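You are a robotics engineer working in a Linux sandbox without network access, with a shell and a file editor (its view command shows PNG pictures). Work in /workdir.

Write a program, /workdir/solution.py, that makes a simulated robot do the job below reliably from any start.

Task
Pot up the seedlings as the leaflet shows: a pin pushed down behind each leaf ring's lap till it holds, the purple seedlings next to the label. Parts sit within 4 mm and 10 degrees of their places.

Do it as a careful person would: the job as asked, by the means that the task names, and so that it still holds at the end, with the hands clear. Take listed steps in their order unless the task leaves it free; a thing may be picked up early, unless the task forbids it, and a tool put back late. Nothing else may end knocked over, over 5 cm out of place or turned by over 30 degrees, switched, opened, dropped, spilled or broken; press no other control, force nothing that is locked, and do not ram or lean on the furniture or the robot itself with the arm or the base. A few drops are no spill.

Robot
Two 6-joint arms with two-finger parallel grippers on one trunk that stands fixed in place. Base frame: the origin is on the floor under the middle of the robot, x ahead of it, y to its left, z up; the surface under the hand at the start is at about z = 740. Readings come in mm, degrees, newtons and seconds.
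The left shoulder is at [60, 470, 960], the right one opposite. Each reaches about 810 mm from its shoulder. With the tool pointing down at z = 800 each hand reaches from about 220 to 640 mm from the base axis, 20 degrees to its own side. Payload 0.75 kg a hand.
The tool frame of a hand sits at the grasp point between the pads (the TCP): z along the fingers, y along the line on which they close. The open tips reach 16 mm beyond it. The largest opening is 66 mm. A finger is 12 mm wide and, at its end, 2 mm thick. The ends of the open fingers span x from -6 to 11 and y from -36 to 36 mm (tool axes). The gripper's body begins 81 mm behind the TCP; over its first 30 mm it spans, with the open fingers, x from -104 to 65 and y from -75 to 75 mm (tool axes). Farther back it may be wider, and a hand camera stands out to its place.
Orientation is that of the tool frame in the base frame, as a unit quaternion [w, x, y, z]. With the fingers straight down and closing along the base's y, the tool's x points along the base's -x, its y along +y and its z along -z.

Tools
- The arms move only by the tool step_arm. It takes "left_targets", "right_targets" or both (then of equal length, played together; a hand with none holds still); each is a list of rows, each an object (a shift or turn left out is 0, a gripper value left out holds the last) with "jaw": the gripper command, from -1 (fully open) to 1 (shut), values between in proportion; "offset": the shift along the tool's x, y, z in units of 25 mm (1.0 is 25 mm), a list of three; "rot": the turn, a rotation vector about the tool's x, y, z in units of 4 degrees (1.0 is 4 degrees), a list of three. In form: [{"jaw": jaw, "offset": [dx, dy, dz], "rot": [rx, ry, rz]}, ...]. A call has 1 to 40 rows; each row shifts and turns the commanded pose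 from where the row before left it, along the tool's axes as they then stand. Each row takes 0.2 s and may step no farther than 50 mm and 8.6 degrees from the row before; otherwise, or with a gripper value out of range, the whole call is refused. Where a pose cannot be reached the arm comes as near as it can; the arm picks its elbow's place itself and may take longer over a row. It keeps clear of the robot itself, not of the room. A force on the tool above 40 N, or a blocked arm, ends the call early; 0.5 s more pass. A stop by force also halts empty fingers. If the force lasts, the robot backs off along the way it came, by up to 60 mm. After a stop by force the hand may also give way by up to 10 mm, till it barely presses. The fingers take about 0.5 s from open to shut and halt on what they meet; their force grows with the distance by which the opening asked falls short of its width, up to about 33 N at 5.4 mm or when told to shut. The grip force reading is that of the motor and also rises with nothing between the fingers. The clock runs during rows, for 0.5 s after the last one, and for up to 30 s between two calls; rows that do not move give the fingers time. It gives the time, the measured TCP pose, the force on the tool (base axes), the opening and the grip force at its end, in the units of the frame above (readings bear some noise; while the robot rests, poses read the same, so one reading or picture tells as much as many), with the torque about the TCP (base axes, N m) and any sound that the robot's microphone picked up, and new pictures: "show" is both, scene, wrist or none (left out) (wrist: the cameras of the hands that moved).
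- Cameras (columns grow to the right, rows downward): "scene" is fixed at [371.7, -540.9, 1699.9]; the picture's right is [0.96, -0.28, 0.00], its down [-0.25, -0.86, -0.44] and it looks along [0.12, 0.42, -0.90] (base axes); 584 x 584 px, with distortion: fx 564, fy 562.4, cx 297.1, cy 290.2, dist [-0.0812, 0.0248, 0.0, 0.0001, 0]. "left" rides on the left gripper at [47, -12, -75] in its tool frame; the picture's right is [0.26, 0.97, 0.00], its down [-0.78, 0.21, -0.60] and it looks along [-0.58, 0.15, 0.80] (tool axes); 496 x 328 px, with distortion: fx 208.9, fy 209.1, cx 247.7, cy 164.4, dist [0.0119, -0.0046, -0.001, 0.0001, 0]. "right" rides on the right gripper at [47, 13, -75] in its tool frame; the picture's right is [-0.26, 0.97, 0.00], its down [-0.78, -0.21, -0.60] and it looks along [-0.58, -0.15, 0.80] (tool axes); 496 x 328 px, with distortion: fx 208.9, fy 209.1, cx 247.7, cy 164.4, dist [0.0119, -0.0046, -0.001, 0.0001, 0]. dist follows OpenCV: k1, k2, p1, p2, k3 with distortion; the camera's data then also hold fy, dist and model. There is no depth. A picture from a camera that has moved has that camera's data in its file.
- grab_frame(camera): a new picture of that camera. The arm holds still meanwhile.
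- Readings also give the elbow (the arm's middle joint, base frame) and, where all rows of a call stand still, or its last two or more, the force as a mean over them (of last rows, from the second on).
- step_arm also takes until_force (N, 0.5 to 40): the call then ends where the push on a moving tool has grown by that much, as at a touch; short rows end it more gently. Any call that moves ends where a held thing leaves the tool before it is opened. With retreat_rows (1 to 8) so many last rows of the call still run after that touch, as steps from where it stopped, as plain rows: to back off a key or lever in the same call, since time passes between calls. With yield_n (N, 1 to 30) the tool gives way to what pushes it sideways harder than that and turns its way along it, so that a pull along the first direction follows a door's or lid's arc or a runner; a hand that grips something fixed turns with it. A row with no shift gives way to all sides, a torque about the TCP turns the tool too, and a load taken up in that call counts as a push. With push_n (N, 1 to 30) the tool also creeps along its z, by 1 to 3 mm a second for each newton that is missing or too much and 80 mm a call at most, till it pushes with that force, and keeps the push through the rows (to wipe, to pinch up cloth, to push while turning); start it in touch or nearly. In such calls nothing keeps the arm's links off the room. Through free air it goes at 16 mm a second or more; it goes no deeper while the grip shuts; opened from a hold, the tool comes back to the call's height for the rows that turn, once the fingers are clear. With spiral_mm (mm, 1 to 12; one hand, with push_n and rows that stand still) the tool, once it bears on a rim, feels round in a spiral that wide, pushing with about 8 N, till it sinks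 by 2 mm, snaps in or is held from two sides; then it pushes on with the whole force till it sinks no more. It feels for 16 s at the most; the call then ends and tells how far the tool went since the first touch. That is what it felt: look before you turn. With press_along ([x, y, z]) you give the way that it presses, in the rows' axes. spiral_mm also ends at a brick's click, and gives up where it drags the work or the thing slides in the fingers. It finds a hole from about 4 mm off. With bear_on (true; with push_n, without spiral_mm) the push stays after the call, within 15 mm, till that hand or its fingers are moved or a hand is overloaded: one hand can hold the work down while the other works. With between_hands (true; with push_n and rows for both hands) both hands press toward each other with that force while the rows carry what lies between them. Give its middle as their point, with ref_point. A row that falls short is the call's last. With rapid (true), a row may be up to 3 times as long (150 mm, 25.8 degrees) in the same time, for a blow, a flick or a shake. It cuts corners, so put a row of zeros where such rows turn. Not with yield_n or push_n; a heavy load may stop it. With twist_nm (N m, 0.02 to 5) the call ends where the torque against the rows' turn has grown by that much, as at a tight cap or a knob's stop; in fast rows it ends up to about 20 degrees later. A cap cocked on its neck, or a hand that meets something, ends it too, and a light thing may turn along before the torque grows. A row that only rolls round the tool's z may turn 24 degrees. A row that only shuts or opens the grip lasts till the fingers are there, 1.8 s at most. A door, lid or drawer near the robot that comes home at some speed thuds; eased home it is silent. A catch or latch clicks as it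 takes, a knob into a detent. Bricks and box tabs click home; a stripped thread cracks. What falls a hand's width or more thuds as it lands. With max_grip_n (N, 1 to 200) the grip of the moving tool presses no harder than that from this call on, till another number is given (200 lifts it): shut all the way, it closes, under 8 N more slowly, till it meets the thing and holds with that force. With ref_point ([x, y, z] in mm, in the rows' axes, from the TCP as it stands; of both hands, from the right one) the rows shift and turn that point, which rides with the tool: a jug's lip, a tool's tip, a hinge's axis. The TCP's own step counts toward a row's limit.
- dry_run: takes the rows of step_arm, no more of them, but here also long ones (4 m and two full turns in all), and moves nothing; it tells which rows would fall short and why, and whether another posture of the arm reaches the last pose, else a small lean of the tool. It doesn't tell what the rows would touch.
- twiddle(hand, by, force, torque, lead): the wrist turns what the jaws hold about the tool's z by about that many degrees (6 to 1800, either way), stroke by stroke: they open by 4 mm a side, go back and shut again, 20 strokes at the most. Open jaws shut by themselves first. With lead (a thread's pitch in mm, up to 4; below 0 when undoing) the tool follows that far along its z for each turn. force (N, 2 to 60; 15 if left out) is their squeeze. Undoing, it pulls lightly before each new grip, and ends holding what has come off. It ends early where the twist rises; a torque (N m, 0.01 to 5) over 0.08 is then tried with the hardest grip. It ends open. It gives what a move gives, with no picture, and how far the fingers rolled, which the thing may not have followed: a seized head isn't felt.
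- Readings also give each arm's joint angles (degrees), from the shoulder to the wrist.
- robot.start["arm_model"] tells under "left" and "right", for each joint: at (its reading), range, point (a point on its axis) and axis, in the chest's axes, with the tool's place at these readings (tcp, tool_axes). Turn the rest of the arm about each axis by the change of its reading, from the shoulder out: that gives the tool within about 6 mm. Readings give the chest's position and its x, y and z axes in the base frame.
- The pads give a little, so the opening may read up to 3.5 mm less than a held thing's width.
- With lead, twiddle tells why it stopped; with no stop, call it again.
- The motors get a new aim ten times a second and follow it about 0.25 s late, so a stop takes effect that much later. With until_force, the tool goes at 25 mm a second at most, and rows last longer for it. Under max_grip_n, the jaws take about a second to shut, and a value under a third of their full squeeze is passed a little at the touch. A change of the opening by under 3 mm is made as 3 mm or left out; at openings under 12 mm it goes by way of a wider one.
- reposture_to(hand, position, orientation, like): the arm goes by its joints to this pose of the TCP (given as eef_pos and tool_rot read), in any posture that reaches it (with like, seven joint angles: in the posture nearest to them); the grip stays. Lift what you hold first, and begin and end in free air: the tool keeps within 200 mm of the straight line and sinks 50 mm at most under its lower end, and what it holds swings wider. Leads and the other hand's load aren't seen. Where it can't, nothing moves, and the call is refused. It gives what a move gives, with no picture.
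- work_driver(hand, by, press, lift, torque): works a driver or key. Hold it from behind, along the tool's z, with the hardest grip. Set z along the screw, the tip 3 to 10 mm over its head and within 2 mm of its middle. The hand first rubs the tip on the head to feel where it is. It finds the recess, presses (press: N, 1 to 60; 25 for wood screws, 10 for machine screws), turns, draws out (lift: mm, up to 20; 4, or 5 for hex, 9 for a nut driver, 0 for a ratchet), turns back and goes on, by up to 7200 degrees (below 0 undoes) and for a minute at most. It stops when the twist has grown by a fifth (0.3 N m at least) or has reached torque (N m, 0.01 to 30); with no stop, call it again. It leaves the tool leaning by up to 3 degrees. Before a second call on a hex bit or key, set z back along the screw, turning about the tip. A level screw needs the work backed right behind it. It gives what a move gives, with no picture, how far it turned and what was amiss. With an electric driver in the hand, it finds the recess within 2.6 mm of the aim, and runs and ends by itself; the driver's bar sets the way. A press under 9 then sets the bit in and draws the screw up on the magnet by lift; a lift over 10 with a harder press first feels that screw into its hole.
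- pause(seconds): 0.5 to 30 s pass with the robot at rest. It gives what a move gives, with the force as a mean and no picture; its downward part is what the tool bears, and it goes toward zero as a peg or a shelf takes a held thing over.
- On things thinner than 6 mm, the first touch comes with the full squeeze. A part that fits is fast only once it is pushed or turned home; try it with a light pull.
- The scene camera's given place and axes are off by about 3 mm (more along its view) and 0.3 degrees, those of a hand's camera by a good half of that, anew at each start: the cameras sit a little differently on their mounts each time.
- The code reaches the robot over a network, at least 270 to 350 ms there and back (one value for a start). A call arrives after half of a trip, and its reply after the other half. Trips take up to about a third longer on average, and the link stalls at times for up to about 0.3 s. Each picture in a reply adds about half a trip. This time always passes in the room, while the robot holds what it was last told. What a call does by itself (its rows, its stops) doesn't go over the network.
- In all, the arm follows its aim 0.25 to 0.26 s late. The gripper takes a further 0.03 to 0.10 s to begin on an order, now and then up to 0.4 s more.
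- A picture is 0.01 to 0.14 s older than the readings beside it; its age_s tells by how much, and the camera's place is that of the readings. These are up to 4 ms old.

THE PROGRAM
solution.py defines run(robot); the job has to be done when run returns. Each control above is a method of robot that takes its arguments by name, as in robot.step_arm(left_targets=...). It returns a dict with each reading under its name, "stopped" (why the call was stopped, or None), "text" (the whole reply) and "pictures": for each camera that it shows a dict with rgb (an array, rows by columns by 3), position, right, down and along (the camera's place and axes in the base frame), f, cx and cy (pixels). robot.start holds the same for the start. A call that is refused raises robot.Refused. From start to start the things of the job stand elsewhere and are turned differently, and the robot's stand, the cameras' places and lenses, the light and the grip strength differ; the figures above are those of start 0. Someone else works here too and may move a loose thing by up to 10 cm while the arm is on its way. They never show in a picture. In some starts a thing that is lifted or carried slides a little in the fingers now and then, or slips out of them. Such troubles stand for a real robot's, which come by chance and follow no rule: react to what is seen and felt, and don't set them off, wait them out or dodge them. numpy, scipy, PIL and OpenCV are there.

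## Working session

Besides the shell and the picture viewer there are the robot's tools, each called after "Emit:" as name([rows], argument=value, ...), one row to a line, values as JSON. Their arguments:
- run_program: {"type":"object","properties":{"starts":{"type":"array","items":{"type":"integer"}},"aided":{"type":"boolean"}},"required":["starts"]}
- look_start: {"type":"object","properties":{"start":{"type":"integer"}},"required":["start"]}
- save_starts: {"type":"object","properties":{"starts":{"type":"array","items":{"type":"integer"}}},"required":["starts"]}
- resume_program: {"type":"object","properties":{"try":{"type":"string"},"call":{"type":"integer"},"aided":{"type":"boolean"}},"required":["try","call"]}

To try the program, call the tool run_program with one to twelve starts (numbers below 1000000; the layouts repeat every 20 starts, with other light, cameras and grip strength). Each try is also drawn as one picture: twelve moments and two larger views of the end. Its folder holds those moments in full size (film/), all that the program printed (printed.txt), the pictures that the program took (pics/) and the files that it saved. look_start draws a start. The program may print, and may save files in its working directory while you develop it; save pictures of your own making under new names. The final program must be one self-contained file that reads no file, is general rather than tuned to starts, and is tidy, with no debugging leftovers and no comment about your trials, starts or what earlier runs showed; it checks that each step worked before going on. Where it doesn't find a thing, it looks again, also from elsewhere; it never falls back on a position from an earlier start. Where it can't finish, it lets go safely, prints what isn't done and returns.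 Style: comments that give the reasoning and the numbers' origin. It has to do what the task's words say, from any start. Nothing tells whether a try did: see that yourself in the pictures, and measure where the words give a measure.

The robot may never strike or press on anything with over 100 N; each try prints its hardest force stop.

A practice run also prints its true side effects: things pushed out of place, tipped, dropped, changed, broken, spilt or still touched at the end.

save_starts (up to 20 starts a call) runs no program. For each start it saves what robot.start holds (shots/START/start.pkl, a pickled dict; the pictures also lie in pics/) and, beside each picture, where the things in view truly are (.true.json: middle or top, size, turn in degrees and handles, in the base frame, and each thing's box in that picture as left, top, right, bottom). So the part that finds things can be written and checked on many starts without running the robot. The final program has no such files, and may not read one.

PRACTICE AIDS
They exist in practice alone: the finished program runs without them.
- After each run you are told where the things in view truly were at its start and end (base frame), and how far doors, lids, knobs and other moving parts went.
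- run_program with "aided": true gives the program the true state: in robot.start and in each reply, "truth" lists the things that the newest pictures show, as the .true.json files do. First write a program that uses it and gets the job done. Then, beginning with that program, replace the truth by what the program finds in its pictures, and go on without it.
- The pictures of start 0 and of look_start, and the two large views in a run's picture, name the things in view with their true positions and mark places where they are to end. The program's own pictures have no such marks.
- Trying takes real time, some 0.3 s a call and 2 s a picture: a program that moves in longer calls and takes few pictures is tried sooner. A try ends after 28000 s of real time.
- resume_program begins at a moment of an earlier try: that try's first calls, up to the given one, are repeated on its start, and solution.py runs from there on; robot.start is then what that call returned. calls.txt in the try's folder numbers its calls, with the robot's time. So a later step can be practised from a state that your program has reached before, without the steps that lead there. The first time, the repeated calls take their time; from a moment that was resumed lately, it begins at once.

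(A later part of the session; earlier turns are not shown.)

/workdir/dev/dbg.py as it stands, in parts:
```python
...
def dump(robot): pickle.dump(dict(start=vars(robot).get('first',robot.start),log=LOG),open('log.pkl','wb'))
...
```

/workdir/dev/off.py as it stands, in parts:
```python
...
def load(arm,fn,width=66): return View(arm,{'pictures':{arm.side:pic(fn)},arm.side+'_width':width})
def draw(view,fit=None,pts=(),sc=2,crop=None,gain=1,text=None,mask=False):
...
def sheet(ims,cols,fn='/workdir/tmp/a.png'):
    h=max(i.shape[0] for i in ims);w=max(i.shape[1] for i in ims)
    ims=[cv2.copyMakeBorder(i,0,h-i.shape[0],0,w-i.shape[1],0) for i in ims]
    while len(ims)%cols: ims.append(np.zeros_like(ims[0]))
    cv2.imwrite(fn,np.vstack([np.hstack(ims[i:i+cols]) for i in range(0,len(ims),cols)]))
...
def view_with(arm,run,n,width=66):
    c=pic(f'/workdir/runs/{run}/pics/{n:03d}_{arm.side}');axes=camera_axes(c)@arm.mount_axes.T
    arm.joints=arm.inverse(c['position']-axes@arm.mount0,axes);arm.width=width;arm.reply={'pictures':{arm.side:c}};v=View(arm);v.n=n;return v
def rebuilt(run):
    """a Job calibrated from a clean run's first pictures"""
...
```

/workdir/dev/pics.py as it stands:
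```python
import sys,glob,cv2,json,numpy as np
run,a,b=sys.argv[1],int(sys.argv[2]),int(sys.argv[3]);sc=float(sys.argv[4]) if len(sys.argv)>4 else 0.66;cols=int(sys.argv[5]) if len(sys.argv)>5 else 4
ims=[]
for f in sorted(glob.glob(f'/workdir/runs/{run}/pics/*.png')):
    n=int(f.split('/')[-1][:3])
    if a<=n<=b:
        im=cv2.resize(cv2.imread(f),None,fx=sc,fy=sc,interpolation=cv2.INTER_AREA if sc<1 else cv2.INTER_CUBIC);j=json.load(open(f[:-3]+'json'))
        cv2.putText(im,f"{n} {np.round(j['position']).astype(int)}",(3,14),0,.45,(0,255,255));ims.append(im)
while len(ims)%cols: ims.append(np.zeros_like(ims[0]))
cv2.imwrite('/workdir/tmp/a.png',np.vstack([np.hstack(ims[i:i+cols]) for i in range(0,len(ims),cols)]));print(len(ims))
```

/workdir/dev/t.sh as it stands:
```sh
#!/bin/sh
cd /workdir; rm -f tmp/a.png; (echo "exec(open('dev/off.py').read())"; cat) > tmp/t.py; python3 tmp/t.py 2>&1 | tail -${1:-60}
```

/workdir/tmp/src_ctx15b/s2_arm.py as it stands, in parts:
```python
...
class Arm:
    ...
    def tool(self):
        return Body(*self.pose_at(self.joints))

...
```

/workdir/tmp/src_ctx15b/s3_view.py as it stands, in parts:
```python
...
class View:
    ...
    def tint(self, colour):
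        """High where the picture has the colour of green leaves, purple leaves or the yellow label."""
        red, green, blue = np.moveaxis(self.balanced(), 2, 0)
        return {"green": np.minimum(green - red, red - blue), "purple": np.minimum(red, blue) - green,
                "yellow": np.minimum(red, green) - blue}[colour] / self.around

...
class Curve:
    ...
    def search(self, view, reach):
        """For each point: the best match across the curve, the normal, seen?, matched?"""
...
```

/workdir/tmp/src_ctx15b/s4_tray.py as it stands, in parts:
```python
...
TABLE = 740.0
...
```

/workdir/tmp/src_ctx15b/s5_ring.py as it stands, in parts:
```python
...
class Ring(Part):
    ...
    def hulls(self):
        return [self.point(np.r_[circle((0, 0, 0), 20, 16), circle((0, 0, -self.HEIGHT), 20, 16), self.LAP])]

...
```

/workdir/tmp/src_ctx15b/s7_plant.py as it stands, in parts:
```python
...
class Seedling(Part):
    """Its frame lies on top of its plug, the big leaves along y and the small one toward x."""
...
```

```bash
cd /workdir; cat src/s3_view.py; cat src/s6_pin.py
```

```text
# ---------------------------------------------------------------------------
# Pictures, and fitting known outlines to them
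# ---------------------------------------------------------------------------
# Outline of the finger on the tool's +y side when fully open, in the tool frame: a point
# on its back, the two corners of its end and a point on its inner edge.
FINGER = np.array([[12.1, 44.25, -5.0], [8.9, 33.1, 14.5], [-0.65, 32.5, 13.1], [-10.6, 35.3, -15.0]])
# Its root, generously, for masking it out of pictures.
FINGER_ROOT = np.array([[17.0, 80.0, -40.0], [-22.0, 34.0, -55.0], [17.0, 33.0, -45.0], [-22.0, 90.0, -55.0]])


def camera_axes(picture):
    u, _, vt = np.linalg.svd(np.c_[picture["right"], picture["down"], picture["along"]])
    return u @ vt


def sample(image, pixels):
    return ndimage.map_coordinates(image, [pixels[..., 1], pixels[..., 0]], order=1, mode="nearest")


class View:
    """A hand camera's picture, with the pose of the hand that took it."""

    def __init__(self, arm):
        picture = arm.reply["pictures"][arm.side]
        self.arm, self.joints, self.width = arm, arm.joints, arm.width
        self.rgb = cv2.GaussianBlur(np.asarray(picture["rgb"], np.float32), (0, 0), 0.6)
        self.focal = np.array([picture["f"], picture["fy"]])
        self.centre = np.array([picture["cx"], picture["cy"]])
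        self.distortion = np.array(picture["dist"], float)
        self.correct()
        # Measures in per cent of the brightness, so that exposure does not matter. Colour is
        # divided by the neighbourhood's brightness: a pixel's own would shift the edges.
        red, green, blue = np.moveaxis(self.rgb, 2, 0)
        grey = self.rgb.mean(2)
        self.around = around = (cv2.GaussianBlur(grey, (0, 0), 6) + 25) / 100
        self.light = grey / around
        self.greenness = cv2.GaussianBlur(green - red, (0, 0), 0.7) / around
        self.warmth = cv2.GaussianBlur(red - blue, (0, 0), 0.5) / around
        self.whole = np.zeros(self.light.shape, np.float32)
        self.whole[3:-3, 3:-3] = 1
        self.free = self.whole.copy()
        for sign in (-1, 1):
            finger = (np.r_[FINGER, FINGER_ROOT] - [0, (OPEN - self.width) / 2, 0]) * [1, sign, 1]
            self.hide(self.tool.point(finger), 4)
        self.fingers = self.free == 0

    def correct(self):
        """Place the camera by what is now known of the arm."""
        self.tool = Body(*self.arm.pose_at(self.joints))
        self.eye, self.axes = self.tool.point(self.arm.mount), self.tool.axes @ self.arm.mount_axes

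    def project(self, points):
        local = (np.asarray(points, float) - self.eye) @ self.axes
        flat = np.clip(local[..., :2] / np.maximum(local[..., 2:], 1.0), -20, 20)
        x, y = flat[..., 0], flat[..., 1]
        r = np.minimum(x * x + y * y, 3.0)  # the lens model holds inside the picture only
        k1, k2, p1, p2, k3 = self.distortion
        gain = 1 + r * (k1 + r * (k2 + r * k3))
        return np.stack([x * gain + 2 * p1 * x * y + p2 * (r + 2 * x * x),
                         y * gain + p1 * (r + 2 * y * y) + 2 * p2 * x * y], -1) * self.focal + self.centre

    def read(self, image, points):
        return sample(image, self.project(points))

    def ray(self, pixels):
        pixels = np.asarray(pixels, float)
        matrix = np.array([[self.focal[0], 0, self.centre[0]], [0, self.focal[1], self.centre[1]], [0, 0, 1]])
        flat = cv2.undistortPoints(pixels.reshape(-1, 1, 2), matrix, self.distortion)[:, 0]
        return unit(np.c_[flat, np.ones(len(flat))] @ self.axes.T).reshape(pixels.shape[:-1] + (3,))

    def on_level(self, pixels, z):
        ray = self.ray(pixels)
        return self.eye + ray * (z - self.eye[2]) / np.minimum(ray[..., 2:], -1e-3)

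    def silhouette(self, points, margin=0):
        """Mask of the convex body that the points span."""
        mask = np.zeros(self.light.shape, np.uint8)
        hull = cv2.convexHull(np.round(self.project(points)).astype(np.int32))
        cv2.fillConvexPoly(mask, hull, 1)
        if margin:
            cv2.polylines(mask, [hull], True, 1, 2 * margin)
        return mask > 0

    def hide(self, points, margin=2):
        """Leave a body that is in the way out of all that is measured from now on."""
        self.free[self.silhouette(points, margin)] = 0

    def grey(self, image):
        """What a colour measure reads on grey in this light: the fingers are grey."""
        return float(np.median(image[self.fingers]))

    def orange(self):
        """An image in which a pin stands out from rings and tray by 50 or more, and a leaf's pale edge by 15."""
        return self.warmth - 2 * self.greenness

    def leaf(self):
        """1 where the picture has the warm green of leaves: wood has no more green than the mean of its red and
        blue, and the mat's green is bluish."""
        red, green, blue = np.moveaxis(self.balanced(), 2, 0)
        return ((green > 1.2 * (red + blue) / 2) & (red > blue)).astype(np.float32)

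    def wood(self):
        return ((self.warmth > self.grey(self.warmth) + 10) & (self.greenness < self.grey(self.greenness) - 3)).astype(np.float32)

    def tint(self, colour):
        """High where the picture has the colour of green leaves, purple leaves or the yellow label."""
        red, green, blue = np.moveaxis(self.balanced(), 2, 0)
        return {"green": np.minimum(green - red, red - blue), "purple": np.minimum(red, blue) - green,
                "yellow": np.minimum(red, green) - blue}[colour] / self.around

    def balanced(self):
        """The picture without the camera's colour cast."""
        cast = np.array([np.median(self.rgb[..., c][self.fingers] / self.rgb[self.fingers].mean(1).clip(1))
                         for c in range(3)])
        return self.rgb / cast

    def sees(self, points):
        return self.read(self.free, points) > 0.99

    def plan(self, image, centre, z, half, cell):
        """An image as seen from straight above on the level z; rows run along x."""
        steps = np.arange(-half, half + cell / 2, cell)
        x, y = np.meshgrid(centre[0] + steps, centre[1] + steps, indexing="ij")
        grid = np.stack([x, y, np.full_like(x, z)], -1)
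        pixels = self.project(grid).astype(np.float32)
        seen = cv2.remap(self.free, pixels, None, cv2.INTER_NEAREST, borderValue=0) > 0
        return cv2.remap(image, pixels, None, cv2.INTER_LINEAR), seen, grid


class Curve:
    """Points along an edge or line of a model, and what it looks like in a picture.

    kind "line": brighter than both sides; "rise" / "fall": the image rises / falls
    toward the right of the way that the points run in the picture. `least` is the contrast
    that counts, and `free` marks where nothing hides it, if not the view's own mask.
    """

    def __init__(self, points, image, kind, least, free=None):
        self.points, self.image, self.kind, self.least, self.free = points, image, kind, least, free

    def seen(self, view):
        return view.read(view.free if self.free is None else self.free, self.points) > 0.99

    def response(self, pixels, normals):
        def across(offset):
            return sample(self.image, pixels + offset * normals)
        if self.kind == "line":
            return across(0) - (across(-1.6) + across(1.6)) / 2
        step = across(0.9) - across(-0.9)
        return step if self.kind == "rise" else -step

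    def normals(self, view):
        pixels = view.project(self.points)
        return pixels, unit(np.gradient(pixels, axis=0))[:, ::-1] * [-1, 1]

    def search(self, view, reach):
        """For each point: the best match across the curve, the normal, seen?, matched?"""
        pixels, normals = self.normals(view)
        offsets = np.arange(-reach, reach + 0.01, 0.25)
        profile = self.response(pixels[:, None] + normals[:, None] * offsets[:, None], normals[:, None])
        best = profile.argmax(1)
        inner = np.clip(best, 1, len(offsets) - 2)
        a, b, c = (profile[np.arange(len(best)), inner + d] for d in (-1, 0, 1))
        found = pixels + normals * (offsets[inner] + 0.125 * np.clip((a - c) / (a - 2 * b + c - 1e-6), -2, 2))[:, None]
        seen = self.seen(view)
        matched = seen & (b > self.least) & (best == inner)
        return found, normals, seen, matched


class Fit:
    """Parameters of a model that make its curves lie on the picture's edges.

    `model(values)` gives the curves. Each round looks for them a little less far around
    the present guess and solves by robust least squares; `spread` says how far each
    value may be expected to lie from its first guess. `share` is the part of the
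    visible points that ended on an edge, `scatter` each value's standard error.
    """

    def __init__(self, view, model, guess, spread, reaches, start=None):
        guess, spread = np.array(guess, float), np.array(spread, float)
        values = guess if start is None else start
        self.tool = view.tool

        def project(v):
            points = np.concatenate([curve.points for curve in model(v)])
            return view.project(points)

        for reach in reaches:
            curves = model(values)
            found, normals, seen, matched = (np.concatenate(part) for part in zip(
                *(curve.search(view, reach) for curve in curves)))
            here = project(values)
            slopes = np.array([((project(values + d) - here) * normals).sum(1) / 0.02
                               for d in np.eye(len(values)) * 0.02]).T
            miss, change = ((found - here) * normals).sum(1), np.zeros(len(values))
            # Neighbouring points err alike, so each counts as if good to 0.7 px only.
            scale = max(0.35, reach / 4)
            for _ in range(6):
                weights = matched / (1 + ((miss - slopes @ change) / scale) ** 2) / (2 * scale) ** 2
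                normal = slopes.T @ (slopes * weights[:, None]) + np.diag(spread ** -2.0)
                change = np.linalg.solve(normal, slopes.T @ (weights * miss) + (guess - values) / spread ** 2)
            values = values + change
        self.values, self.curves = values, model(values)
        self.scatter = np.sqrt(np.diag(np.linalg.inv(normal)))
        self.miss = miss - slopes @ change
        self.hit, self.seen = matched & (np.abs(self.miss) < 0.8), seen
        self.share = self.hit.sum() / max(seen.sum(), 1)

    def share_of(self, first, last=None):
        """Hit and seen points of some of the curves."""
        ends = np.cumsum([0] + [len(curve.points) for curve in self.curves])
        part = slice(ends[first], ends[first + 1 if last is None else last])
        return self.hit[part].sum() / max(self.seen[part].sum(), 1), int(self.seen[part].sum())


def shifted(curves, pivot, lift, tilt_x, tilt_y):
    """Curves of a model that is raised and tilted about a point."""
    axes = turn([tilt_x, tilt_y, 0])
    for curve in curves:
        curve.points = (curve.points - pivot) @ axes.T + pivot + lift * UP
    return curves


def peaks(score, count, gap):
    """Indices of the highest places of a map, at least `gap` cells apart."""
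    score = np.nan_to_num(score, nan=-1e9)
    top = (score == ndimage.maximum_filter(score, gap)) & (score > -1e9)
    return sorted(zip(*np.nonzero(top)), key=lambda index: -score[index])[:count]


def local_mean(image, seen, kernel, least):
    """Mean of the seen cells under a kernel; NaN where under `least` of them are seen."""
    kernel, seen = kernel.astype(np.float32) / kernel.sum(), seen.astype(np.float32)
    total, part = (cv2.filter2D(a, -1, kernel, borderType=cv2.BORDER_CONSTANT) for a in (image * seen, seen))
    return np.where(part > least, total / np.maximum(part, 1e-6), np.nan)


def strength(view, curves, most=2):
    """How well curves lie on their edges as they stand, for choosing among first guesses."""
    return sum(np.clip(c.response(*c.normals(view)) / c.least, 0, most) @ c.seen(view) for c in curves)


def calibrate_mount(arm, views):
    """Find where the camera really sits from the outline of the open fingers.

    It is off by a few millimetres, more than a pin allows. The fingers may be darker or
    brighter than the ground, but only they keep their colour from view to view.
    """
    view = views[0]
    change = np.hypot(np.std([v.warmth for v in views], 0), np.std([v.greenness for v in views], 0))

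    def model(offset):
        return [Curve(view.tool.point(line(a, b, count) * [1, sign, 1] - offset), change,
                      "rise" if sign > 0 else "fall", 2.5, view.whole)
                for sign in (-1, 1) for a, b, count in zip(FINGER, FINGER[1:], (24, 8, 24))]

    guesses = itertools.product(np.arange(-5, 5.1), np.arange(-5, 5.1), np.arange(-7.5, 7.6, 2.5))
    guess = max(guesses, key=lambda offset: strength(view, model(np.array(offset))))
    fit = Fit(view, model, guess, [3, 3, 3], (3, 2.5, 2))
    if fit.share < 0.7:
        raise Trouble(f"the {arm.side} camera does not show the fingers clearly")
    arm.mount = arm.mount + fit.values
    for view in views:
        view.correct()


class Pin(Part):
    """Its frame lies at its blunt end, z up along it."""

    NAME, HEIGHT, RADIUS, PERIOD = "pin", 40.0, 1.5, 1
    IN_HAND = np.array([4.0, 0.0, 7.0])  # the pads hold its last 9 mm; 18 stay above the ring
    FACINGS = (165, 150, 135)  # the lap beside it, so the camera sees best where the pocket is narrow
    OPENING, GRIP, CARRY = 24.0, (0.0, 200), 865.0  # to be pushed home, it needs the hardest grip
    LOOK, HOVERS = 35.0, (54.0, 30.0)
    DEPTH = 22.0  # of its point under the ring's rim when it snaps in

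    def hulls(self):
        return [self.point(np.r_[circle((0, 0, 0), 2, 6), circle((0, 0, -self.HEIGHT), 2, 6)])]

    def streak(self, view, images, tops, along):
        """For the pin with its blunt end at each of some places: how far it stands out from both sides, that far along it."""
        points = (tops - np.multiply.outer(along, self.axes[:, 2])[:, None])
        side = 3.2 * unit(np.cross(self.axes[:, 2], points - view.eye))
        profiles = np.array([view.read(image, [points, points + side, points - side]) for image in images])
        return (profiles[:, 0] - profiles[:, 1:].max(1)).max(0)

    def fit(self, view):
        """The pin in its holder, or None: a streak that is brighter or yellower than wood, and ends at the right height."""
        images = [cv2.GaussianBlur(view.rgb @ np.float32(mix), (0, 0), 0.5) / view.around
                  for mix in ([0.2, 0.2, 0.2], [0.65, 0.35, -0.8])]
        tops = view.plan(view.light, self.place, self.place[2], 9, 0.5)[2].reshape(-1, 3)
        shaft, beyond = (self.streak(view, images, tops, along) for along in (np.linspace(1, 15, 6), [-3, -6]))
        score = (shaft.mean(0) - beyond.clip(0).mean(0)) * view.sees(tops)
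        return self.put(tops[score.argmax()], self.axes) if score.max() > 5 else None  # bare wood gives 3, a pin 9 or more

    def locate(self, view, gripped=False):
        return self.fit_held(view) if gripped else self.fit(view)

    def fit_held(self, view):
        """The pin in the hand, from where its streak ends and the outline there. None if it isn't seen.

        One picture can't tell how far it sticks out, so that is taken as it was.
        """
        held = self.within(view.tool)
        image = 0.7 * view.warmth - 0.6 * view.greenness + 0.4 * view.light  # pale orange against tray, mat and leaf

        def body(values):
            top = held.place + [0, values[2] - held.place[1], 0]
            up = unit(top - [*values[:2], held.foot[2]])
            front = unit(np.cross(held.axes[:, 1], up))
            return held.put(top, np.c_[front, np.cross(up, front), up]).carried(view.tool)

        def outline(values):
            pin, curves = body(values), []
            side = unit(np.cross(pin.axes[:, 2], pin.place - view.eye))
            for sign, kind in (-1, "rise"), (1, "fall"):
                shaft, neck, point = (pin.foot + up * pin.axes[:, 2] + sign * radius * side
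                                      for up, radius in ((20, self.RADIUS), (7, self.RADIUS), (0, 0.2)))
                curves += [Curve(line(a, b, 8), image, kind, 8, view.whole) for a, b in ((shaft, neck), (neck, point))]
            return curves

        # Light and shade change along the pin, so any clear streak counts the same.
        feet = np.array([[x, y, held.foot[2]] for x in np.arange(-6, 22, 0.5) for y in np.arange(-3, 3.1, 0.5)])
        tops = view.tool.point(feet - held.foot + held.place)
        shaft, beyond = (np.tanh(self.streak(view, [image], tops, self.HEIGHT + along).clip(0) / 30).mean(0)
                         for along in (np.linspace(-13, -3, 5), np.linspace(1, 9, 5)))
        x, y, _ = feet[(shaft - beyond).argmax()]
        fit = Fit(view, outline, [x, y, y], [1, 1, 1], (2, 1.5, 1.5))
        pin = body(fit.values)
        pin.match = fit
        return pin if fit.share > 0.5 and (shaft - beyond).max() > 0.4 else None

    def contrast(self, view, first, last):
        """How well the stretch between two distances from its blunt end shows, within 2 mm of this pose."""
        tops = view.plan(view.light, self.place, self.place[2], 2, 0.5)[2].reshape(-1, 3)
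        return self.streak(view, [view.orange()], tops, np.linspace(first, last, 6)).mean(0).max()

    def stands_in(self, ring, view):
        """Whether it is seen at this pose in a ring's frame. Cameras differ, so a place farther round is the measure."""
        ring = ring.locate(view) or ring
        here, beside = (self.carried(way).contrast(view, 3, 16) for way in (ring, ring.upright(40)))
        return here > max(1.5 * beside, 25)  # a pin shows over twice as well as the leaf's edge

    @classmethod
    def bearing_in(cls, ring, view):
        """How many degrees from the ring's pocket a pin rises above its rim; 0 if none is seen."""
        angles = np.arange(-30, 31)
        mouths = ring.point([about_z(angle) @ ring.POCKET for angle in angles])
        score = cls(ring.place, ring.axes).streak(view, [view.orange()], mouths, [0, -2, -4, -6]).mean(0)
        return angles[score.argmax()] if score.max() > 30 else 0
```

Emit:
save_starts(starts=[133,137,138,139])

```text
shots/133: start.pkl, pics/000_scene.true.json, pics/000_right.true.json, pics/000_left.true.json
shots/137: start.pkl, pics/000_scene.true.json, pics/000_right.true.json, pics/000_left.true.json
shots/138: start.pkl, pics/000_scene.true.json, pics/000_right.true.json, pics/000_left.true.json
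shots/139: start.pkl, pics/000_scene.true.json, pics/000_right.true.json, pics/000_left.true.json
```

```bash
cd /workdir; ls runs/103_start139/pics | grep png | sed -n '100,200p' | tr '\n' ' '; dev/t.sh <<'E'
run='103_start139'
j,start=rebuilt(run)
pickle.dump((j.left.error,j.left.mount,j.right.error,j.right.mount),open('tmp/139cal.pk','wb'))
vr=view_with(j.right,run,547,48)
S=Seedling.search(vr,np.array([300,-40,0]),100,TABLE)
print([(s.place,s.yaw,s.match.share) for s in S])
v=view_with(j.left,run,549,48)
print(v.tool.place, v.rgb[int(255-203)*0+84,245], v.rgb[125,240])
S2=Seedling.search(v,np.array([300,-40,0]),100,TABLE);print([(s.place,s.yaw,s.match.share) for s in S2])
t=v.tint('green')
sheet([draw(v,pts=[S[0].hulls()[0],S[0].hulls()[1]],sc=4,crop=(170,30,330,170)),cv2.cvtColor(cv2.resize(np.clip(t*6+100,0,255).astype(np.uint8)[30:170,170:330],None,fx=4,fy=4),cv2.COLOR_GRAY2BGR)],2)
E
```

```text
391_right.png 392_right.png 393_right.png 399_right.png 404_right.png 406_right.png 408_left.png 412_left.png 413_left.png 422_left.png 424_right.png 425_right.png 426_right.png 427_right.png 428_right.png 433_right.png 437_right.png 439_right.png 441_left.png 452_left.png 453_left.png 461_left.png 463_right.png 464_right.png 465_right.png 466_right.png 467_right.png 469_right.png 473_right.png 476_right.png 478_right.png 480_left.png 485_left.png 486_left.png 497_left.png 499_right.png 500_right.png 501_right.png 508_right.png 511_right.png 513_right.png 515_left.png 516_left.png 517_left.png 518_left.png 519_left.png 525_left.png 526_left.png 532_left.png 534_right.png 535_right.png 542_right.png 545_right.png 547_right.png 549_left.png 550_left.png 551_left.png 552_left.png 554_right.png 555_right.png 561_right.png 562_right.png 563_right.png 564_right.png 570_left.png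 571_left.png 572_left.png 575_right.png 577_right.png 578_right.png 579_right.png 585_right.png 587_right.png 589_left.png 590_left.png 591_left.png 594_right.png 595_right.png 596_right.png 597_right.png 598_right.png 599_right.png 600_right.png 601_right.png 602_right.png 603_right.png 604_right.png 605_right.png 607_left.png 608_left.png 609_left.png 612_right.png 613_right.png 614_right.png 615_right.png 616_right.png 617_right.png 618_right.png 619_right.png 620_right.png 621_right.png [(array([270.41, -48.96, 779.87]), np.float64(-179.03834154892084), np.float64(0.8133333333333334))]
[269.76 -53.77 850.91] [183.2  251.16 134.95] [253.42 253.35 248.67]
[]
```

View /workdir/tmp/a.png

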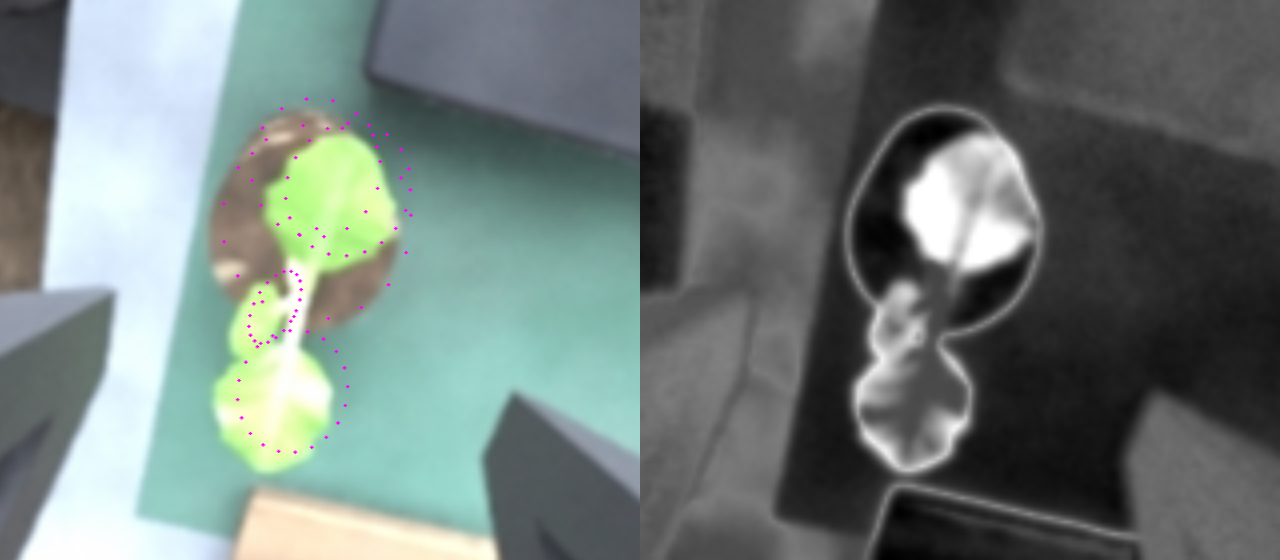

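```bash
cd /workdir; ls runs/103_start138/pics | grep png | sed -n '50,140p' | tr '\n' ' '; wc -l runs/103_start138/calls.txt; echo; ls runs/103_start137/pics | grep png | tail -40 | tr '\n' ' '; wc -l runs/103_start137/calls.txt;echo; ls runs/103_start133/pics | grep png | sed -n '22,130p' | tr '\n' ' '; wc -l runs/103_start133/calls.txt
```

```text
153_left.png 154_left.png 155_left.png 156_left.png 166_left.png 167_left.png 183_left.png 184_left.png 189_left.png 190_left.png 200_left.png 201_left.png 202_left.png 203_left.png 212_left.png 213_left.png 232_left.png 240_left.png 243_left.png 244_left.png 245_left.png 250_left.png 251_left.png 265_left.png 272_left.png 275_left.png 276_left.png 281_left.png 282_left.png 296_left.png 303_left.png 305_left.png 306_left.png 312_left.png 313_left.png 314_left.png 315_left.png 318_left.png 319_left.png 324_left.png 326_left.png 327_left.png 328_left.png 331_left.png 332_left.png 333_left.png 334_left.png 335_left.png 336_left.png 337_left.png 338_left.png 340_left.png 341_left.png 342_left.png 343_left.png 344_left.png 345_left.png 346_left.png 347_left.png 348_left.png 349_left.png 350_left.png 351_left.png 352_left.png 354_left.png 355_left.png 356_left.png 357_left.png 358_left.png 359_left.png 360_left.png 361_left.png 362_left.png 363_left.png 364_left.png 365_left.png 366_left.png 368_left.png 369_left.png 370_left.png 371_left.png 372_left.png 373_left.png 374_left.png 375_left.png 376_left.png 377_left.png 378_left.png 379_left.png 380_left.png 381_left.png 336 runs/103_start138/calls.txt

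240_left.png 241_left.png 242_left.png 244_left.png 245_left.png 252_left.png 253_left.png 254_left.png 261_left.png 262_left.png 276_left.png 285_left.png 287_left.png 288_left.png 293_left.png 294_left.png 302_left.png 310_left.png 312_left.png 313_left.png 318_left.png 319_left.png 336_left.png 342_left.png 344_left.png 345_left.png 346_left.png 352_left.png 353_left.png 377_left.png 387_left.png 389_left.png 390_left.png 391_left.png 396_left.png 397_left.png 398_left.png 399_left.png 400_left.png 412_left.png 364 runs/103_start137/calls.txt

033_left.png 045_left.png 047_left.png 058_left.png 059_left.png 066_left.png 067_left.png 074_left.png 075_left.png 076_left.png 078_left.png 084_left.png 085_left.png 096_left.png 099_left.png 105_left.png 106_left.png 108_left.png 109_left.png 112_left.png 113_left.png 114_left.png 116_left.png 117_left.png 118_left.png 120_left.png 121_left.png 122_left.png 123_left.png 128_left.png 129_left.png 130_left.png 132_left.png 135_left.png 136_left.png 137_left.png 138_left.png 140_left.png 145_left.png 146_left.png 155_left.png 156_left.png 157_left.png 158_left.png 160_left.png 161_left.png 165_left.png 166_left.png 178_left.png 179_left.png 185_left.png 186_left.png 202_left.png 203_left.png 204_left.png 205_left.png 207_left.png 208_left.png 209_left.png 210_left.png 211_left.png 212_left.png 213_left.png 215_left.png 216_left.png 217_left.png 218_left.png 219_left.png 220_left.png 235_left.png 236_left.png 237_left.png 238_left.png 239_left.png 241_left.png 245_left.png 246_left.png 247_left.png 248_left.png 251_left.png 252_left.png 254_left.png 255_left.png 256_left.png 257_left.png 258_left.png 259_left.png 260_left.png 261_left.png 262_left.png 263_left.png 265_left.png 266_left.png 267_left.png 268_left.png 269_left.png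 270_left.png 271_left.png 274_left.png 275_left.png 276_left.png 277_left.png 278_left.png 279_left.png 280_left.png 281_left.png 283_left.png 284_left.png 285_left.png 327 runs/103_start133/calls.txt
```

```bash
cd /workdir; python3 dev/pics.py 103_start138 305 336 0.62 5; sed -n 262,292p runs/103_start138/calls.txt | tr '\n' ';'
```

```text
20
262 659.2 s step_arm;263 661.5 s step_arm;264 666.4 s step_arm;265 668.4 s step_arm;266 670.3 s step_arm;267 672.8 s step_arm;268 675.5 s step_arm;269 676.7 s step_arm;270 681.5 s step_arm;271 683.7 s step_arm;272 685.5 s step_arm;273 687.3 s step_arm;274 688.3 s reposture_to;275 693.2 s step_arm;276 696.4 s step_arm;277 698.4 s step_arm;278 700.2 s step_arm;279 702.6 s step_arm;280 705.3 s step_arm;281 709.6 s step_arm;282 711.4 s step_arm;283 713.6 s step_arm;284 715.4 s step_arm;285 717.2 s step_arm;286 718.2 s reposture_to;287 723.0 s step_arm;288 728.1 s step_arm;289 730.9 s step_arm;290 734.1 s step_arm;291 737.2 s step_arm;292 740.9 s step_arm;
```

View /workdir/tmp/a.png

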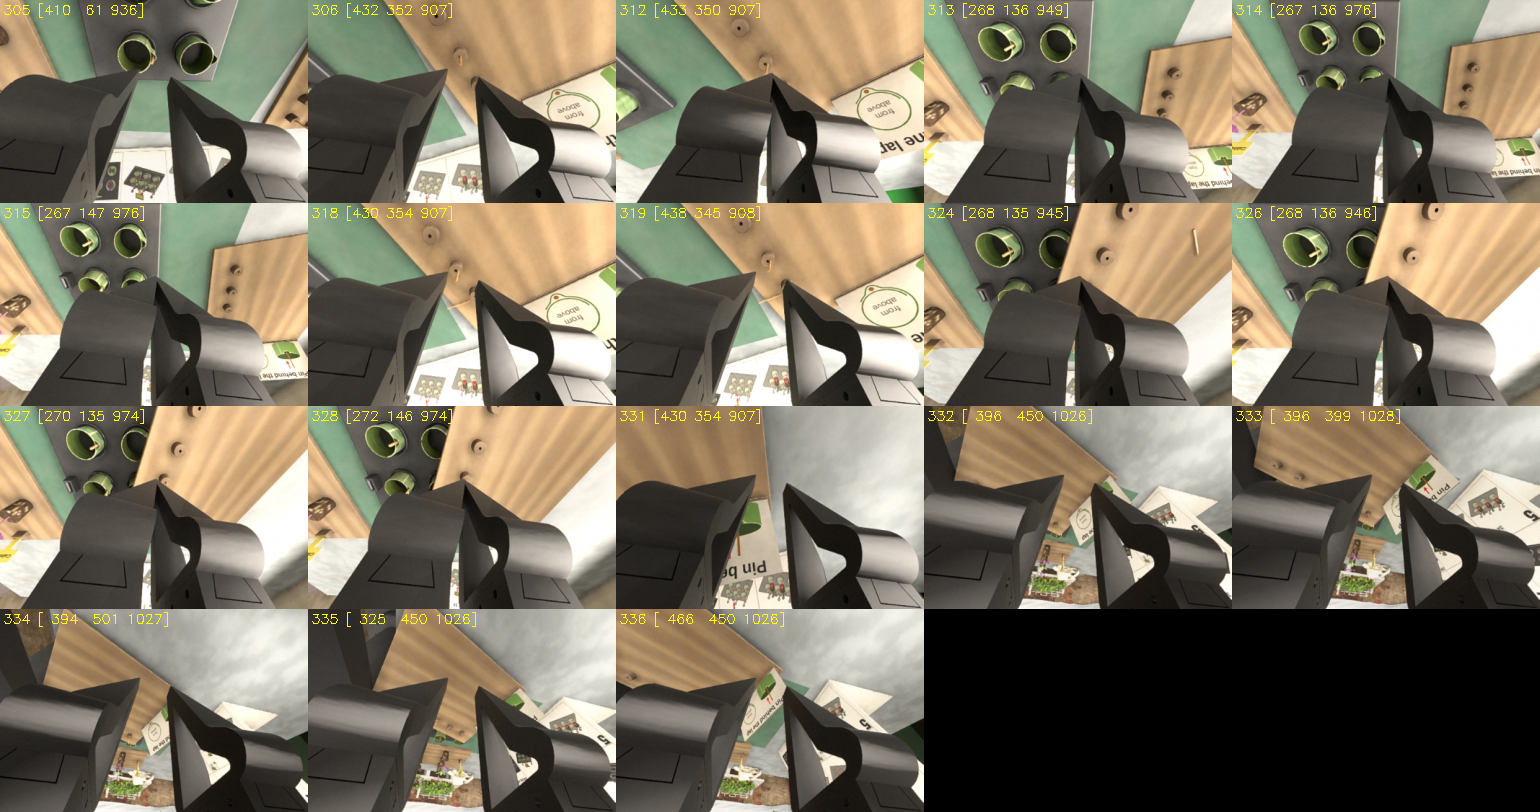

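```bash
cd /workdir; grep -l "sticks in its holder\|pin is no longer in the hand" runs/*/printed.txt | while read f; do echo "== $f"; grep -n "sticks in its\|pin is no longer in the hand\|Not done\|All six" $f | cut -c1-120; done; ls runs | tail -60 | tr '\n' ' '; cat dev/e20.py | head -70
```

```text
== runs/062_start63/printed.txt
1:pin 6: the pin is no longer in the hand
4:pin 6: the pin is no longer in the hand
8:Not done: pin 6, seedling 1, seedling 2, seedling 3, seedling 4, seedling 5, seedling 6, label 1, last look 1
== runs/070_start90/printed.txt
1:pin 6: the pin is no longer in the hand
3:pin 6: the pin is no longer in the hand
4:pin 6: the pin is no longer in the hand
6:pin 6: the pin is no longer in the hand
7:Giving up: the pin is no longer in the hand
8:Not done: pin 6, seedling 1, seedling 2, seedling 3, seedling 4, seedling 5, seedling 6, label 1, last look 1
== runs/079_start90/printed.txt
5:pin 5: the pin is no longer in the hand
13:Not done: pin 6, seedling 1, seedling 2, seedling 3, seedling 4, seedling 5, seedling 6, label 1, last look 1
== runs/103_start138/printed.txt
2:pin 4: the pin is no longer in the hand
3:pin 4: the pin is no longer in the hand
9:Not done: pin 4, pin 5, pin 6, seedling 1, seedling 2, seedling 3, seedling 4, seedling 5, seedling 6, label 1, last l
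079_start99 080_start90 081_start90 082_start90 083_start94 084_start100 084_start101 084_start102 084_start103 084_start104 084_start105 084_start106 084_start107 084_start108 084_start109 085_start94 086_start90 087_start96 088_start98 089_start90 090_start98 091_start98 092_start96 093_start96 094_start102 095_start110 095_start111 095_start112 095_start113 095_start114 095_start115 095_start116 095_start117 095_start118 095_start119 096_start110 097_start110 098_start87 099_start120 099_start121 099_start122 099_start123 099_start124 099_start125 099_start126 099_start127 099_start128 099_start129 101_start128 102_start129 103_start130 103_start131 103_start132 103_start133 103_start134 103_start135 103_start136 103_start137 103_start138 103_start139 UNTIL=None
KEY={'ring':'ring','pin':'pin','seedling':'seedl','label':'label'}
def _sh(self,a,r):
    arm=a[0];r=arm.source;return (arm.held.NAME,'at',B(r),'true',tru(arm,KEY[r.NAME],r.place),'lean %.0f'%tilt_of(-arm.axes[:,2]),'w',arm.width)
trace(Job,'take',_sh)
trace(Job,'carry',lambda s,a,r:(a[0].held.place.round(1),turn_of(a[0].held.axes.T@a[0].axes.T@a[1].axes).round(1),'sh %.2f'%a[0].held.match.share if hasattr(a[0].held,'match') else '','w',a[0].width))
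trace(Job,'track_tray',lambda s,a,r:(None if r is None else round(r,1),s.tray.round(1)))
trace(Job,'check',lambda s,a,r:(a[1].NAME,a[2],B(s.seated[a[1].NAME,a[2]]),'true',tru(a[0],KEY[a[1].NAME],s.on_tray(a[1]).place),'tray',[(t['centre'],t['yaw']) for t in things(a[0].reply,'tray')]))
trace(Job,'relay_place',lambda s,a,r:B(r))
trace(Job,'find',lambda s,a,r:(r.NAME,r.colour,B(r),len(s.loose)))
trace(Arm,"press",lambda s,a,r:(s.snapped,(s.point(a[0])-a[1]).round(1)))
trace(Arm,"ease",lambda s,a,r:(s.point(a[0])-a[1]).round(1))
trace(Job,'see_board')
_fs=fit_slot
def fit_slot(v,t):
    r=_fs(v,t);log('slot',t,None if r is None else r-t);return r
trace(Job,'see_ring',lambda s,a,r:r and (B(r),r.sure,'tip in ring',r.local(a[0].arm.point(a[0].arm.held.foot)).round(1)))
_be=Arm.bear
def _bear(self,in_tool,target,load):
    _be(self,in_tool,target,load);log('  bear z %.1f load %.1f'%(self.point(in_tool)[2],load),(self.point(in_tool)-target).round(1),'lag %.1f'%((self.command-self.joints-self.lead(self.joints,1))[1]/self.give(in_tool)[1]),'F',self.force[2],'w',self.width)
Arm.bear=_bear
logtrims()
for _n in ('tray',*KEY):
    def _mk(name,f):
        def wrapper(self,k):
            log('##',name,k,'t=%.0f'%max(self.left.reply['time'],self.right.reply['time']))
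            try: f(self,k)
            except Trouble as e: log('FAILED',name,k,e);raise
            if not any(n==name for n,_ in self.undone()):
                checkpoint(self,name,self.left.robot)
                if name==UNTIL: raise Done()
        return wrapper
    setattr(Job,'seat_'+_n,_mk(_n,getattr(Job,'seat_'+_n)))
class Done(Exception): pass
_run=run
def run(robot):
    try:
        if robot.start['time']<1: return _run(robot)
        j=restore(robot);j.goal=j.goal if j.goal is not None else j.tray.copy()
        j.work()
        for a in j.left,j.right: j.leave(a)
    except Done: pass
    except Trouble as e: log('TROUBLE',e)
    finally: dump(robot)
_lo=Ring.locate
def _loc(self,view,gripped=False):
    r=_lo(self,view,gripped)
    if gripped and self.foot[2]<COLLAR: log('INCOLLAR',r and (round(r.tilt,1),(view.tool.axes.T@r.axes[:,2]).round(2),(view.tool.axes.T@(r.foot-self.foot)).round(1)),tru(view.arm,'ring',self.place))
    return r
Ring.locate=_loc
trace(Pin,'contrast',lambda s,a,r:(a[1],round(float(r)),a[0].n))
_slo=Seedling.locate
def _sloc(self,view,gripped=False):
    r=_slo(self,view,gripped)
    if gripped and self.foot[2]<TABLE+5: log('ONMAT',B(r),tru(view.arm,'seedl',self.place))
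    return r
Seedling.locate=_sloc
```

```bash
cd /workdir; cat runs/079_start90/printed.txt | cut -c1-150; cat runs/070_start90/printed.txt | cut -c1-150; cat runs/062_start63/printed.txt | cut -c1-150; for r in 080_start90 081_start90 082_start90 086_start90 089_start90; do echo == $r; wc -l < runs/$r/printed.txt; head -14 runs/$r/printed.txt | cut -c1-170; done; ls dev; ls runs | grep "start63\|start90"
```

```text
ring 2: the ring is no longer in the hand
ring 6: the fingers have missed the ring
ring 6: the ring is no longer where it was
pin 5: the pin does not snap in
pin 5: the pin is no longer in the hand
pin 6: no pin is found
pin 6: no pin is found
pin 6: no pin is found
pin 6: no pin is found
pin 6: no pin is found
pin 6: no pin is found
Giving up: no pin is found
Not done: pin 6, seedling 1, seedling 2, seedling 3, seedling 4, seedling 5, seedling 6, label 1, last look 1
pin 6: the pin is no longer in the hand
pin 6: no pin is found
pin 6: the pin is no longer in the hand
pin 6: the pin is no longer in the hand
pin 6: no pin is found
pin 6: the pin is no longer in the hand
Giving up: the pin is no longer in the hand
Not done: pin 6, seedling 1, seedling 2, seedling 3, seedling 4, seedling 5, seedling 6, label 1, last look 1
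pin 6: the pin is no longer in the hand
pin 6: the pin is not seen clearly in the hand
pin 6: the tray is not seen
pin 6: the pin is no longer in the hand
pin 6: no pin is found
pin 6: no pin is found
Giving up: no pin is found
Not done: pin 6, seedling 1, seedling 2, seedling 3, seedling 4, seedling 5, seedling 6, label 1, last look 1
== 080_start90
1
pin 3: the ring sits 1.2 mm and 6 degrees off
== 081_start90
3
0 [270.5, 29.0, 818.2] 1.3 [1.8, -2.2, -1.6] 0, 1.0, 0.0], [0.0, 0.0, 1.0]] [('ring', [269.0, 2.0, 773.0], 7), (' pin', [267.0, 25.0, 787.0], 2)]
1 [271.3, 27.7, 818.2] 24.3 [3.6, -6.9, -1.4] 0, 1.0, 0.0], [0.0, 0.0, 1.0]] [('ring', [269.0, 4.0, 771.0], 0), (' pin', [249.0, 42.0, 755.0], 90)]
2 [271.3, 27.7, 818.2] 24.3 [3.9, -7.0, -1.3] 0, 1.0, 0.0], [0.0, 0.0, 1.0]] [('ring', [269.0, 4.0, 771.0], 0), (' pin', [249.0, 42.0, 755.0], 90)]
== 082_start90
0
== 086_start90
0
== 089_start90
0
at.sh
dbg.py
e1.py
e10.py
e11.py
e12.py
e13.py
e14.py
e2.py
e20.py
e21.py
e22.py
e23.py
e24.py
e25.py
e26.py
e27.py
e28.py
e29.py
e3.py
e30.py
e31.py
e32.py
e33.py
e4.py
e5.py
e6.py
e7.py
e8.py
e9.py
jam.py
kin.py
laps.py
last.sh
lib0.py
mk.sh
mont.py
off.py
pics.py
pins.py
pinv.py
plot.py
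seg.sh
state.py
sub.py
t.sh
trayfit.py
vis0.py
yaws.py
062_start63
063_start63
064_start63
067_start63
070_start90
071_start90
072_start90
073_start90
074_start90
075_start90
079_start90
080_start90
081_start90
082_start90
086_start90
089_start90
```

```bash
cd /workdir; for r in 063_start63 064_start63 067_start63 071_start90 072_start90 073_start90 074_start90 075_start90; do echo == $r; wc -l < runs/$r/printed.txt; head -16 runs/$r/printed.txt | cut -c1-190; done; ls -lt dev/e2[1-9].py dev/e3*.py | head -14; cat dev/e33.py dev/mk.sh; sed -n '/HOLDERS/,$p' src/s4_tray.py | head -60
```

```text
== 063_start63
0
== 064_start63
0
== 067_start63
0
== 071_start90
0
== 072_start90
0
== 073_start90
0
== 074_start90
0
== 075_start90
0
-rw-r--r-- 1 agent agent 3466 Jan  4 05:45 dev/e33.py
-rw-r--r-- 1 agent agent 4922 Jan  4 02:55 dev/e31.py
-rw-r--r-- 1 agent agent 4738 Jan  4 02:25 dev/e32.py
-rw-r--r-- 1 agent agent   99 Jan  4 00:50 dev/e30.py
-rw-r--r-- 1 agent agent  798 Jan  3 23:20 dev/e29.py
-rw-r--r-- 1 agent agent 1471 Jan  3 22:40 dev/e28.py
-rw-r--r-- 1 agent agent  894 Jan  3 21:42 dev/e27.py
-rw-r--r-- 1 agent agent 2748 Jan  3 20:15 dev/e26.py
-rw-r--r-- 1 agent agent  961 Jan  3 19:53 dev/e25.py
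-rw-r--r-- 1 agent agent 2958 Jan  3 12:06 dev/e24.py
-rw-r--r-- 1 agent agent   94 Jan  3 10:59 dev/e23.py
-rw-r--r-- 1 agent agent  499 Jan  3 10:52 dev/e22.py
-rw-r--r-- 1 agent agent 2527 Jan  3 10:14 dev/e21.py
-rw-r--r-- 1 agent agent  915 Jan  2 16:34 dev/e3.py
UNTIL='ring'
KEY={'ring':'ring','pin':'pin','seedling':'seedl','label':'label'}
def _sh(self,a,r):
    arm=a[0];r=arm.held.carried(arm.tool);return (arm.held.NAME,'at',B(r),'true',tru(arm,KEY[r.NAME],r.place),'lean %.0f'%tilt_of(-arm.axes[:,2]),'w',arm.width)
trace(Job,'take',_sh)
trace(Job,'carry',lambda s,a,r:(a[0].held.place.round(1),turn_of(a[0].held.axes.T@a[0].axes.T@a[1].axes).round(1),'sh %.2f'%a[0].held.match.share if hasattr(a[0].held,'match') else '','w',a[0].width))
trace(Job,'track_tray',lambda s,a,r:(None if r is None else round(r,1),s.tray.round(1)))
trace(Job,'check',lambda s,a,r:(a[1].NAME,a[2],B(s.seated[a[1].NAME,a[2]]),'true',tru(a[0],KEY[a[1].NAME],s.on_tray(a[1]).place),'tray',[(t['centre'],t['yaw']) for t in things(a[0].reply,'tray')]))
trace(Job,'relay_place',lambda s,a,r:B(r))
trace(Job,'find',lambda s,a,r:(r.NAME,r.colour,B(r),len(s.loose)))
trace(Arm,"press",lambda s,a,r:(s.snapped,(s.point(a[0])-a[1]).round(1)))
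trace(Arm,"ease",lambda s,a,r:(s.point(a[0])-a[1]).round(1))
trace(Job,'see_board')
_fs=fit_slot
def fit_slot(v,t):
    r=_fs(v,t);log('slot',t,None if r is None else r-t);return r
trace(Job,'see_ring',lambda s,a,r:r and (B(r),r.sure,'tip in ring',r.local(a[0].arm.point(a[0].arm.held.foot)).round(1)))
_be=Arm.bear
def _bear(self,in_tool,target,load):
    _be(self,in_tool,target,load);log('  bear z %.1f load %.1f'%(self.point(in_tool)[2],load),(self.point(in_tool)-target).round(1),'lag %.1f'%((self.command-self.joints-self.lead(self.joints,1))[1]/self.give(in_tool)[1]),'F',self.force[2],'w',self.width)
Arm.bear=_bear
logtrims()
for _n in ('tray',*KEY):
    def _mk(name,f):
        def wrapper(self,k):
            log('##',name,k,'t=%.0f'%max(self.left.reply['time'],self.right.reply['time']))
            try: f(self,k)
            except Trouble as e: log('FAILED',name,k,e);raise
            if not any(n==name for n,_ in self.undone()):
                pass
                if name==UNTIL: raise Done()
        return wrapper
    setattr(Job,'seat_'+_n,_mk(_n,getattr(Job,'seat_'+_n)))
class Done(Exception): pass
def AX(r): return r and (r.place.round(1),'axis',round(float(wrap(bearing(r.axes[:,2]),180))),'tilt %.1f'%r.tilt)
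def lying(arm): return [(t['centre'],wrap(t['yaw']-90,180),t['tilt']) for t in things(arm.reply,'ring') if t['tilt']>20]
trace(FallenRing,'fit',lambda s,a,r:(s.place.round(),AX(r),lying(J[0].left)));J=[]
trace(Job,'stand_ring_up',lambda s,a,r:r and (B(r),tru(a[0],'ring',r.place)))
_jw=Arm.jaws
def _jaws(self,o,*a,**k):
    _jw(self,o,*a,**k);log('  jaws',round(o,1),'->',self.width,self.reply[self.side+'_grip_force'],'at',self.place.round(0),'lean %.0f'%tilt_of(-self.axes[:,2]))
    if 30<o<55: self.look();log('   rings',[(t['centre'],t['yaw'],t['tilt']) for t in things(self.reply,'ring') if apart(t['centre'],self.place)<50])
Arm.jaws=_jaws

def run(robot):
    st=129 if robot.start['time']>400 else 128
    s=pickle.load(open(f'/workdir/tmp/099_start{st}.pk','rb'));j=_unpack(s[0]);robot.first=s[2];J.append(j);j.failures=collections.Counter()
    for a in j.left,j.right: a.robot=robot;a.read(robot.start);a.command=a.joints.copy()
    if st==128: j.left.source=Ring([527,286,782],about_z(-57));j.left.grip=Body([527,286,790],attitude(43));j.failures['ring',2]=1
    try:
        j.left.reposture(j.left.place+30*UP,j.left.axes);j.see_tray(j.left)
        j.work()
    except Done: park(j.left)
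    except Trouble as e: log('TROUBLE',e)
    finally: dump(robot)
#!/bin/sh
cd /workdir; cat src/s*.py > solution.py; [ -n "$1" ] && cat dev/dbg.py dev/$1.py >> solution.py; python3 -m py_compile solution.py && echo built
HOLDERS = np.array([[x, -85.0, 0.0] for x in range(-110, 111, 44)])  # of the pins, in their board's frame


def corners(pose, half=TRAY_HALF):
    return placed([[*half * s, 0] for s in ((1, 1), (-1, 1), (-1, -1), (1, -1))], pose)


def plate_edges(view, outline, top):
    """The outline of a plate 8 mm thick: where its side shows, that is the side's lower edge."""
    for a, b in zip(outline, np.roll(outline, -1, 0)):
        yield line(a, b, 50) + UP * (top - 8 * (np.cross(b - a, view.eye - a)[2] < 0))


def rectangles(view, inside, outside, half, centre, z):
    """Poses of the three best rectangles of a size, with one image high inside and another round them."""
    cell, yaws, scores = 5.0, np.arange(0, 180, 5), []
    x, y = np.meshgrid(*[np.arange(-42, 43) * cell] * 2, indexing="ij")
    (inside, seen, grid), (outside, _, _) = (view.plan(image, centre, z, 350, cell) for image in (inside, outside))
    for c, s, _ in map(heading, yaws):
        beyond = np.maximum(np.abs(c * x + s * y) - half[0], np.abs(c * y - s * x) - half[1])
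        scores.append(local_mean(outside, seen, (beyond > 3) & (beyond < 22), 0.3) + local_mean(inside, seen, beyond < -3, 0.4))
    return [np.r_[grid[i, j, :2], yaws[k]] for k, i, j in peaks(np.array(scores), 3, 7)]


def tray_curves(view, values, marks):
    """The plate's outline on the green mat, the tops of the collars' dark walls, and further curves in its frame."""
    curves = [Curve(edge, view.greenness, "rise", 3) for edge in plate_edges(view, corners(values[:3]), PLATE)]
    for socket in placed(SOCKETS, values[:3]):
        near = bearing(view.eye - socket)
        curves.append(Curve(arc(at(socket, COLLAR - 0.3), 23.75, near, 70, 12), view.light, "fall", 4))
        curves.append(Curve(arc(at(socket, COLLAR - 2.5), 20.25, near + 180, 70, 12), view.light, "rise", 4))
    curves += [Curve(placed(mark.points, values), mark.image, mark.kind, mark.least, mark.free) for mark in marks]
    return shifted(curves, at(values, PLATE), *values[3:])


def fit_tray(view, pose, rough=False, lift=0.0, marks=()):
    """Values: x, y, yaw, and how far the tray seems raised and tilted. None if it isn't there.

    `rough` allows for an arm that is not calibrated yet.
    """
    level = [15, 4, 4] if rough else [1.5, 0.4, 0.4]
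    fit = Fit(view, lambda v: tray_curves(view, v, ())[:4], [*pose, 0, 0, 0], [15, 15, 5, *level],
              (20, 14, 8, 4) if rough else (10, 6, 4), np.array([*pose, lift, 0, 0]))
    fit = Fit(view, lambda v: tray_curves(view, v, marks), [*pose, 0, 0, 0], [30, 30, 10, *level], (5, 3, 2, 2), fit.values)
    (outline, outline_seen), (inner, inner_seen) = fit.share_of(0, 4), fit.share_of(4, len(fit.curves))
    # The collars tell front from back. Once that is known they may be hidden, if the outline is clear.
    plain = not rough and (inner_seen < 10 or outline > 0.8 and outline_seen > 30)
    good = outline > 0.5 and outline_seen > 15 and (inner > 0.5 or plain)
    return fit if good and fit.scatter[:2].max() < 1.5 else None


def search_tray(view, yaw=None):
    """Look all over a picture for a grey rectangle of the tray's size with green round it.

    `yaw` is the turn that it had before; without it, the arm is taken as not calibrated yet.
    """
    green, fits, rough = np.clip(view.greenness - view.grey(view.greenness), -30, 30), [], yaw is None
    for lift in (0, -25, 25) if rough else (0,):  # a camera that is tilted sees it too large or small
        for pose in rectangles(view, -np.abs(green), np.maximum(green, 0), TRAY_HALF, (470, 40), PLATE + lift):
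            yaws = (pose[2], pose[2] - 180) if rough else (yaw + wrap(pose[2] - yaw, 180),)
```

```bash
cd /workdir; python3 dev/pics.py 103_start137 344 412 0.75 4; python3 - <<'E'
import json,glob,numpy as np
for n in (306,312,318,319):
    j=json.load(open(f'/workdir/runs/103_start138/pics/{n}_left.json'));print(n,j['position'],j['along'])
E
```

```text
16
306 [431.8, 352.5, 907.2] [0.5685, -0.2236, -0.7917]
312 [433.1, 350.4, 907.2] [0.5656, -0.2226, -0.794]
318 [429.5, 353.9, 906.6] [0.5681, -0.2256, -0.7914]
319 [437.9, 345.0, 907.9] [0.5652, -0.2257, -0.7935]
```

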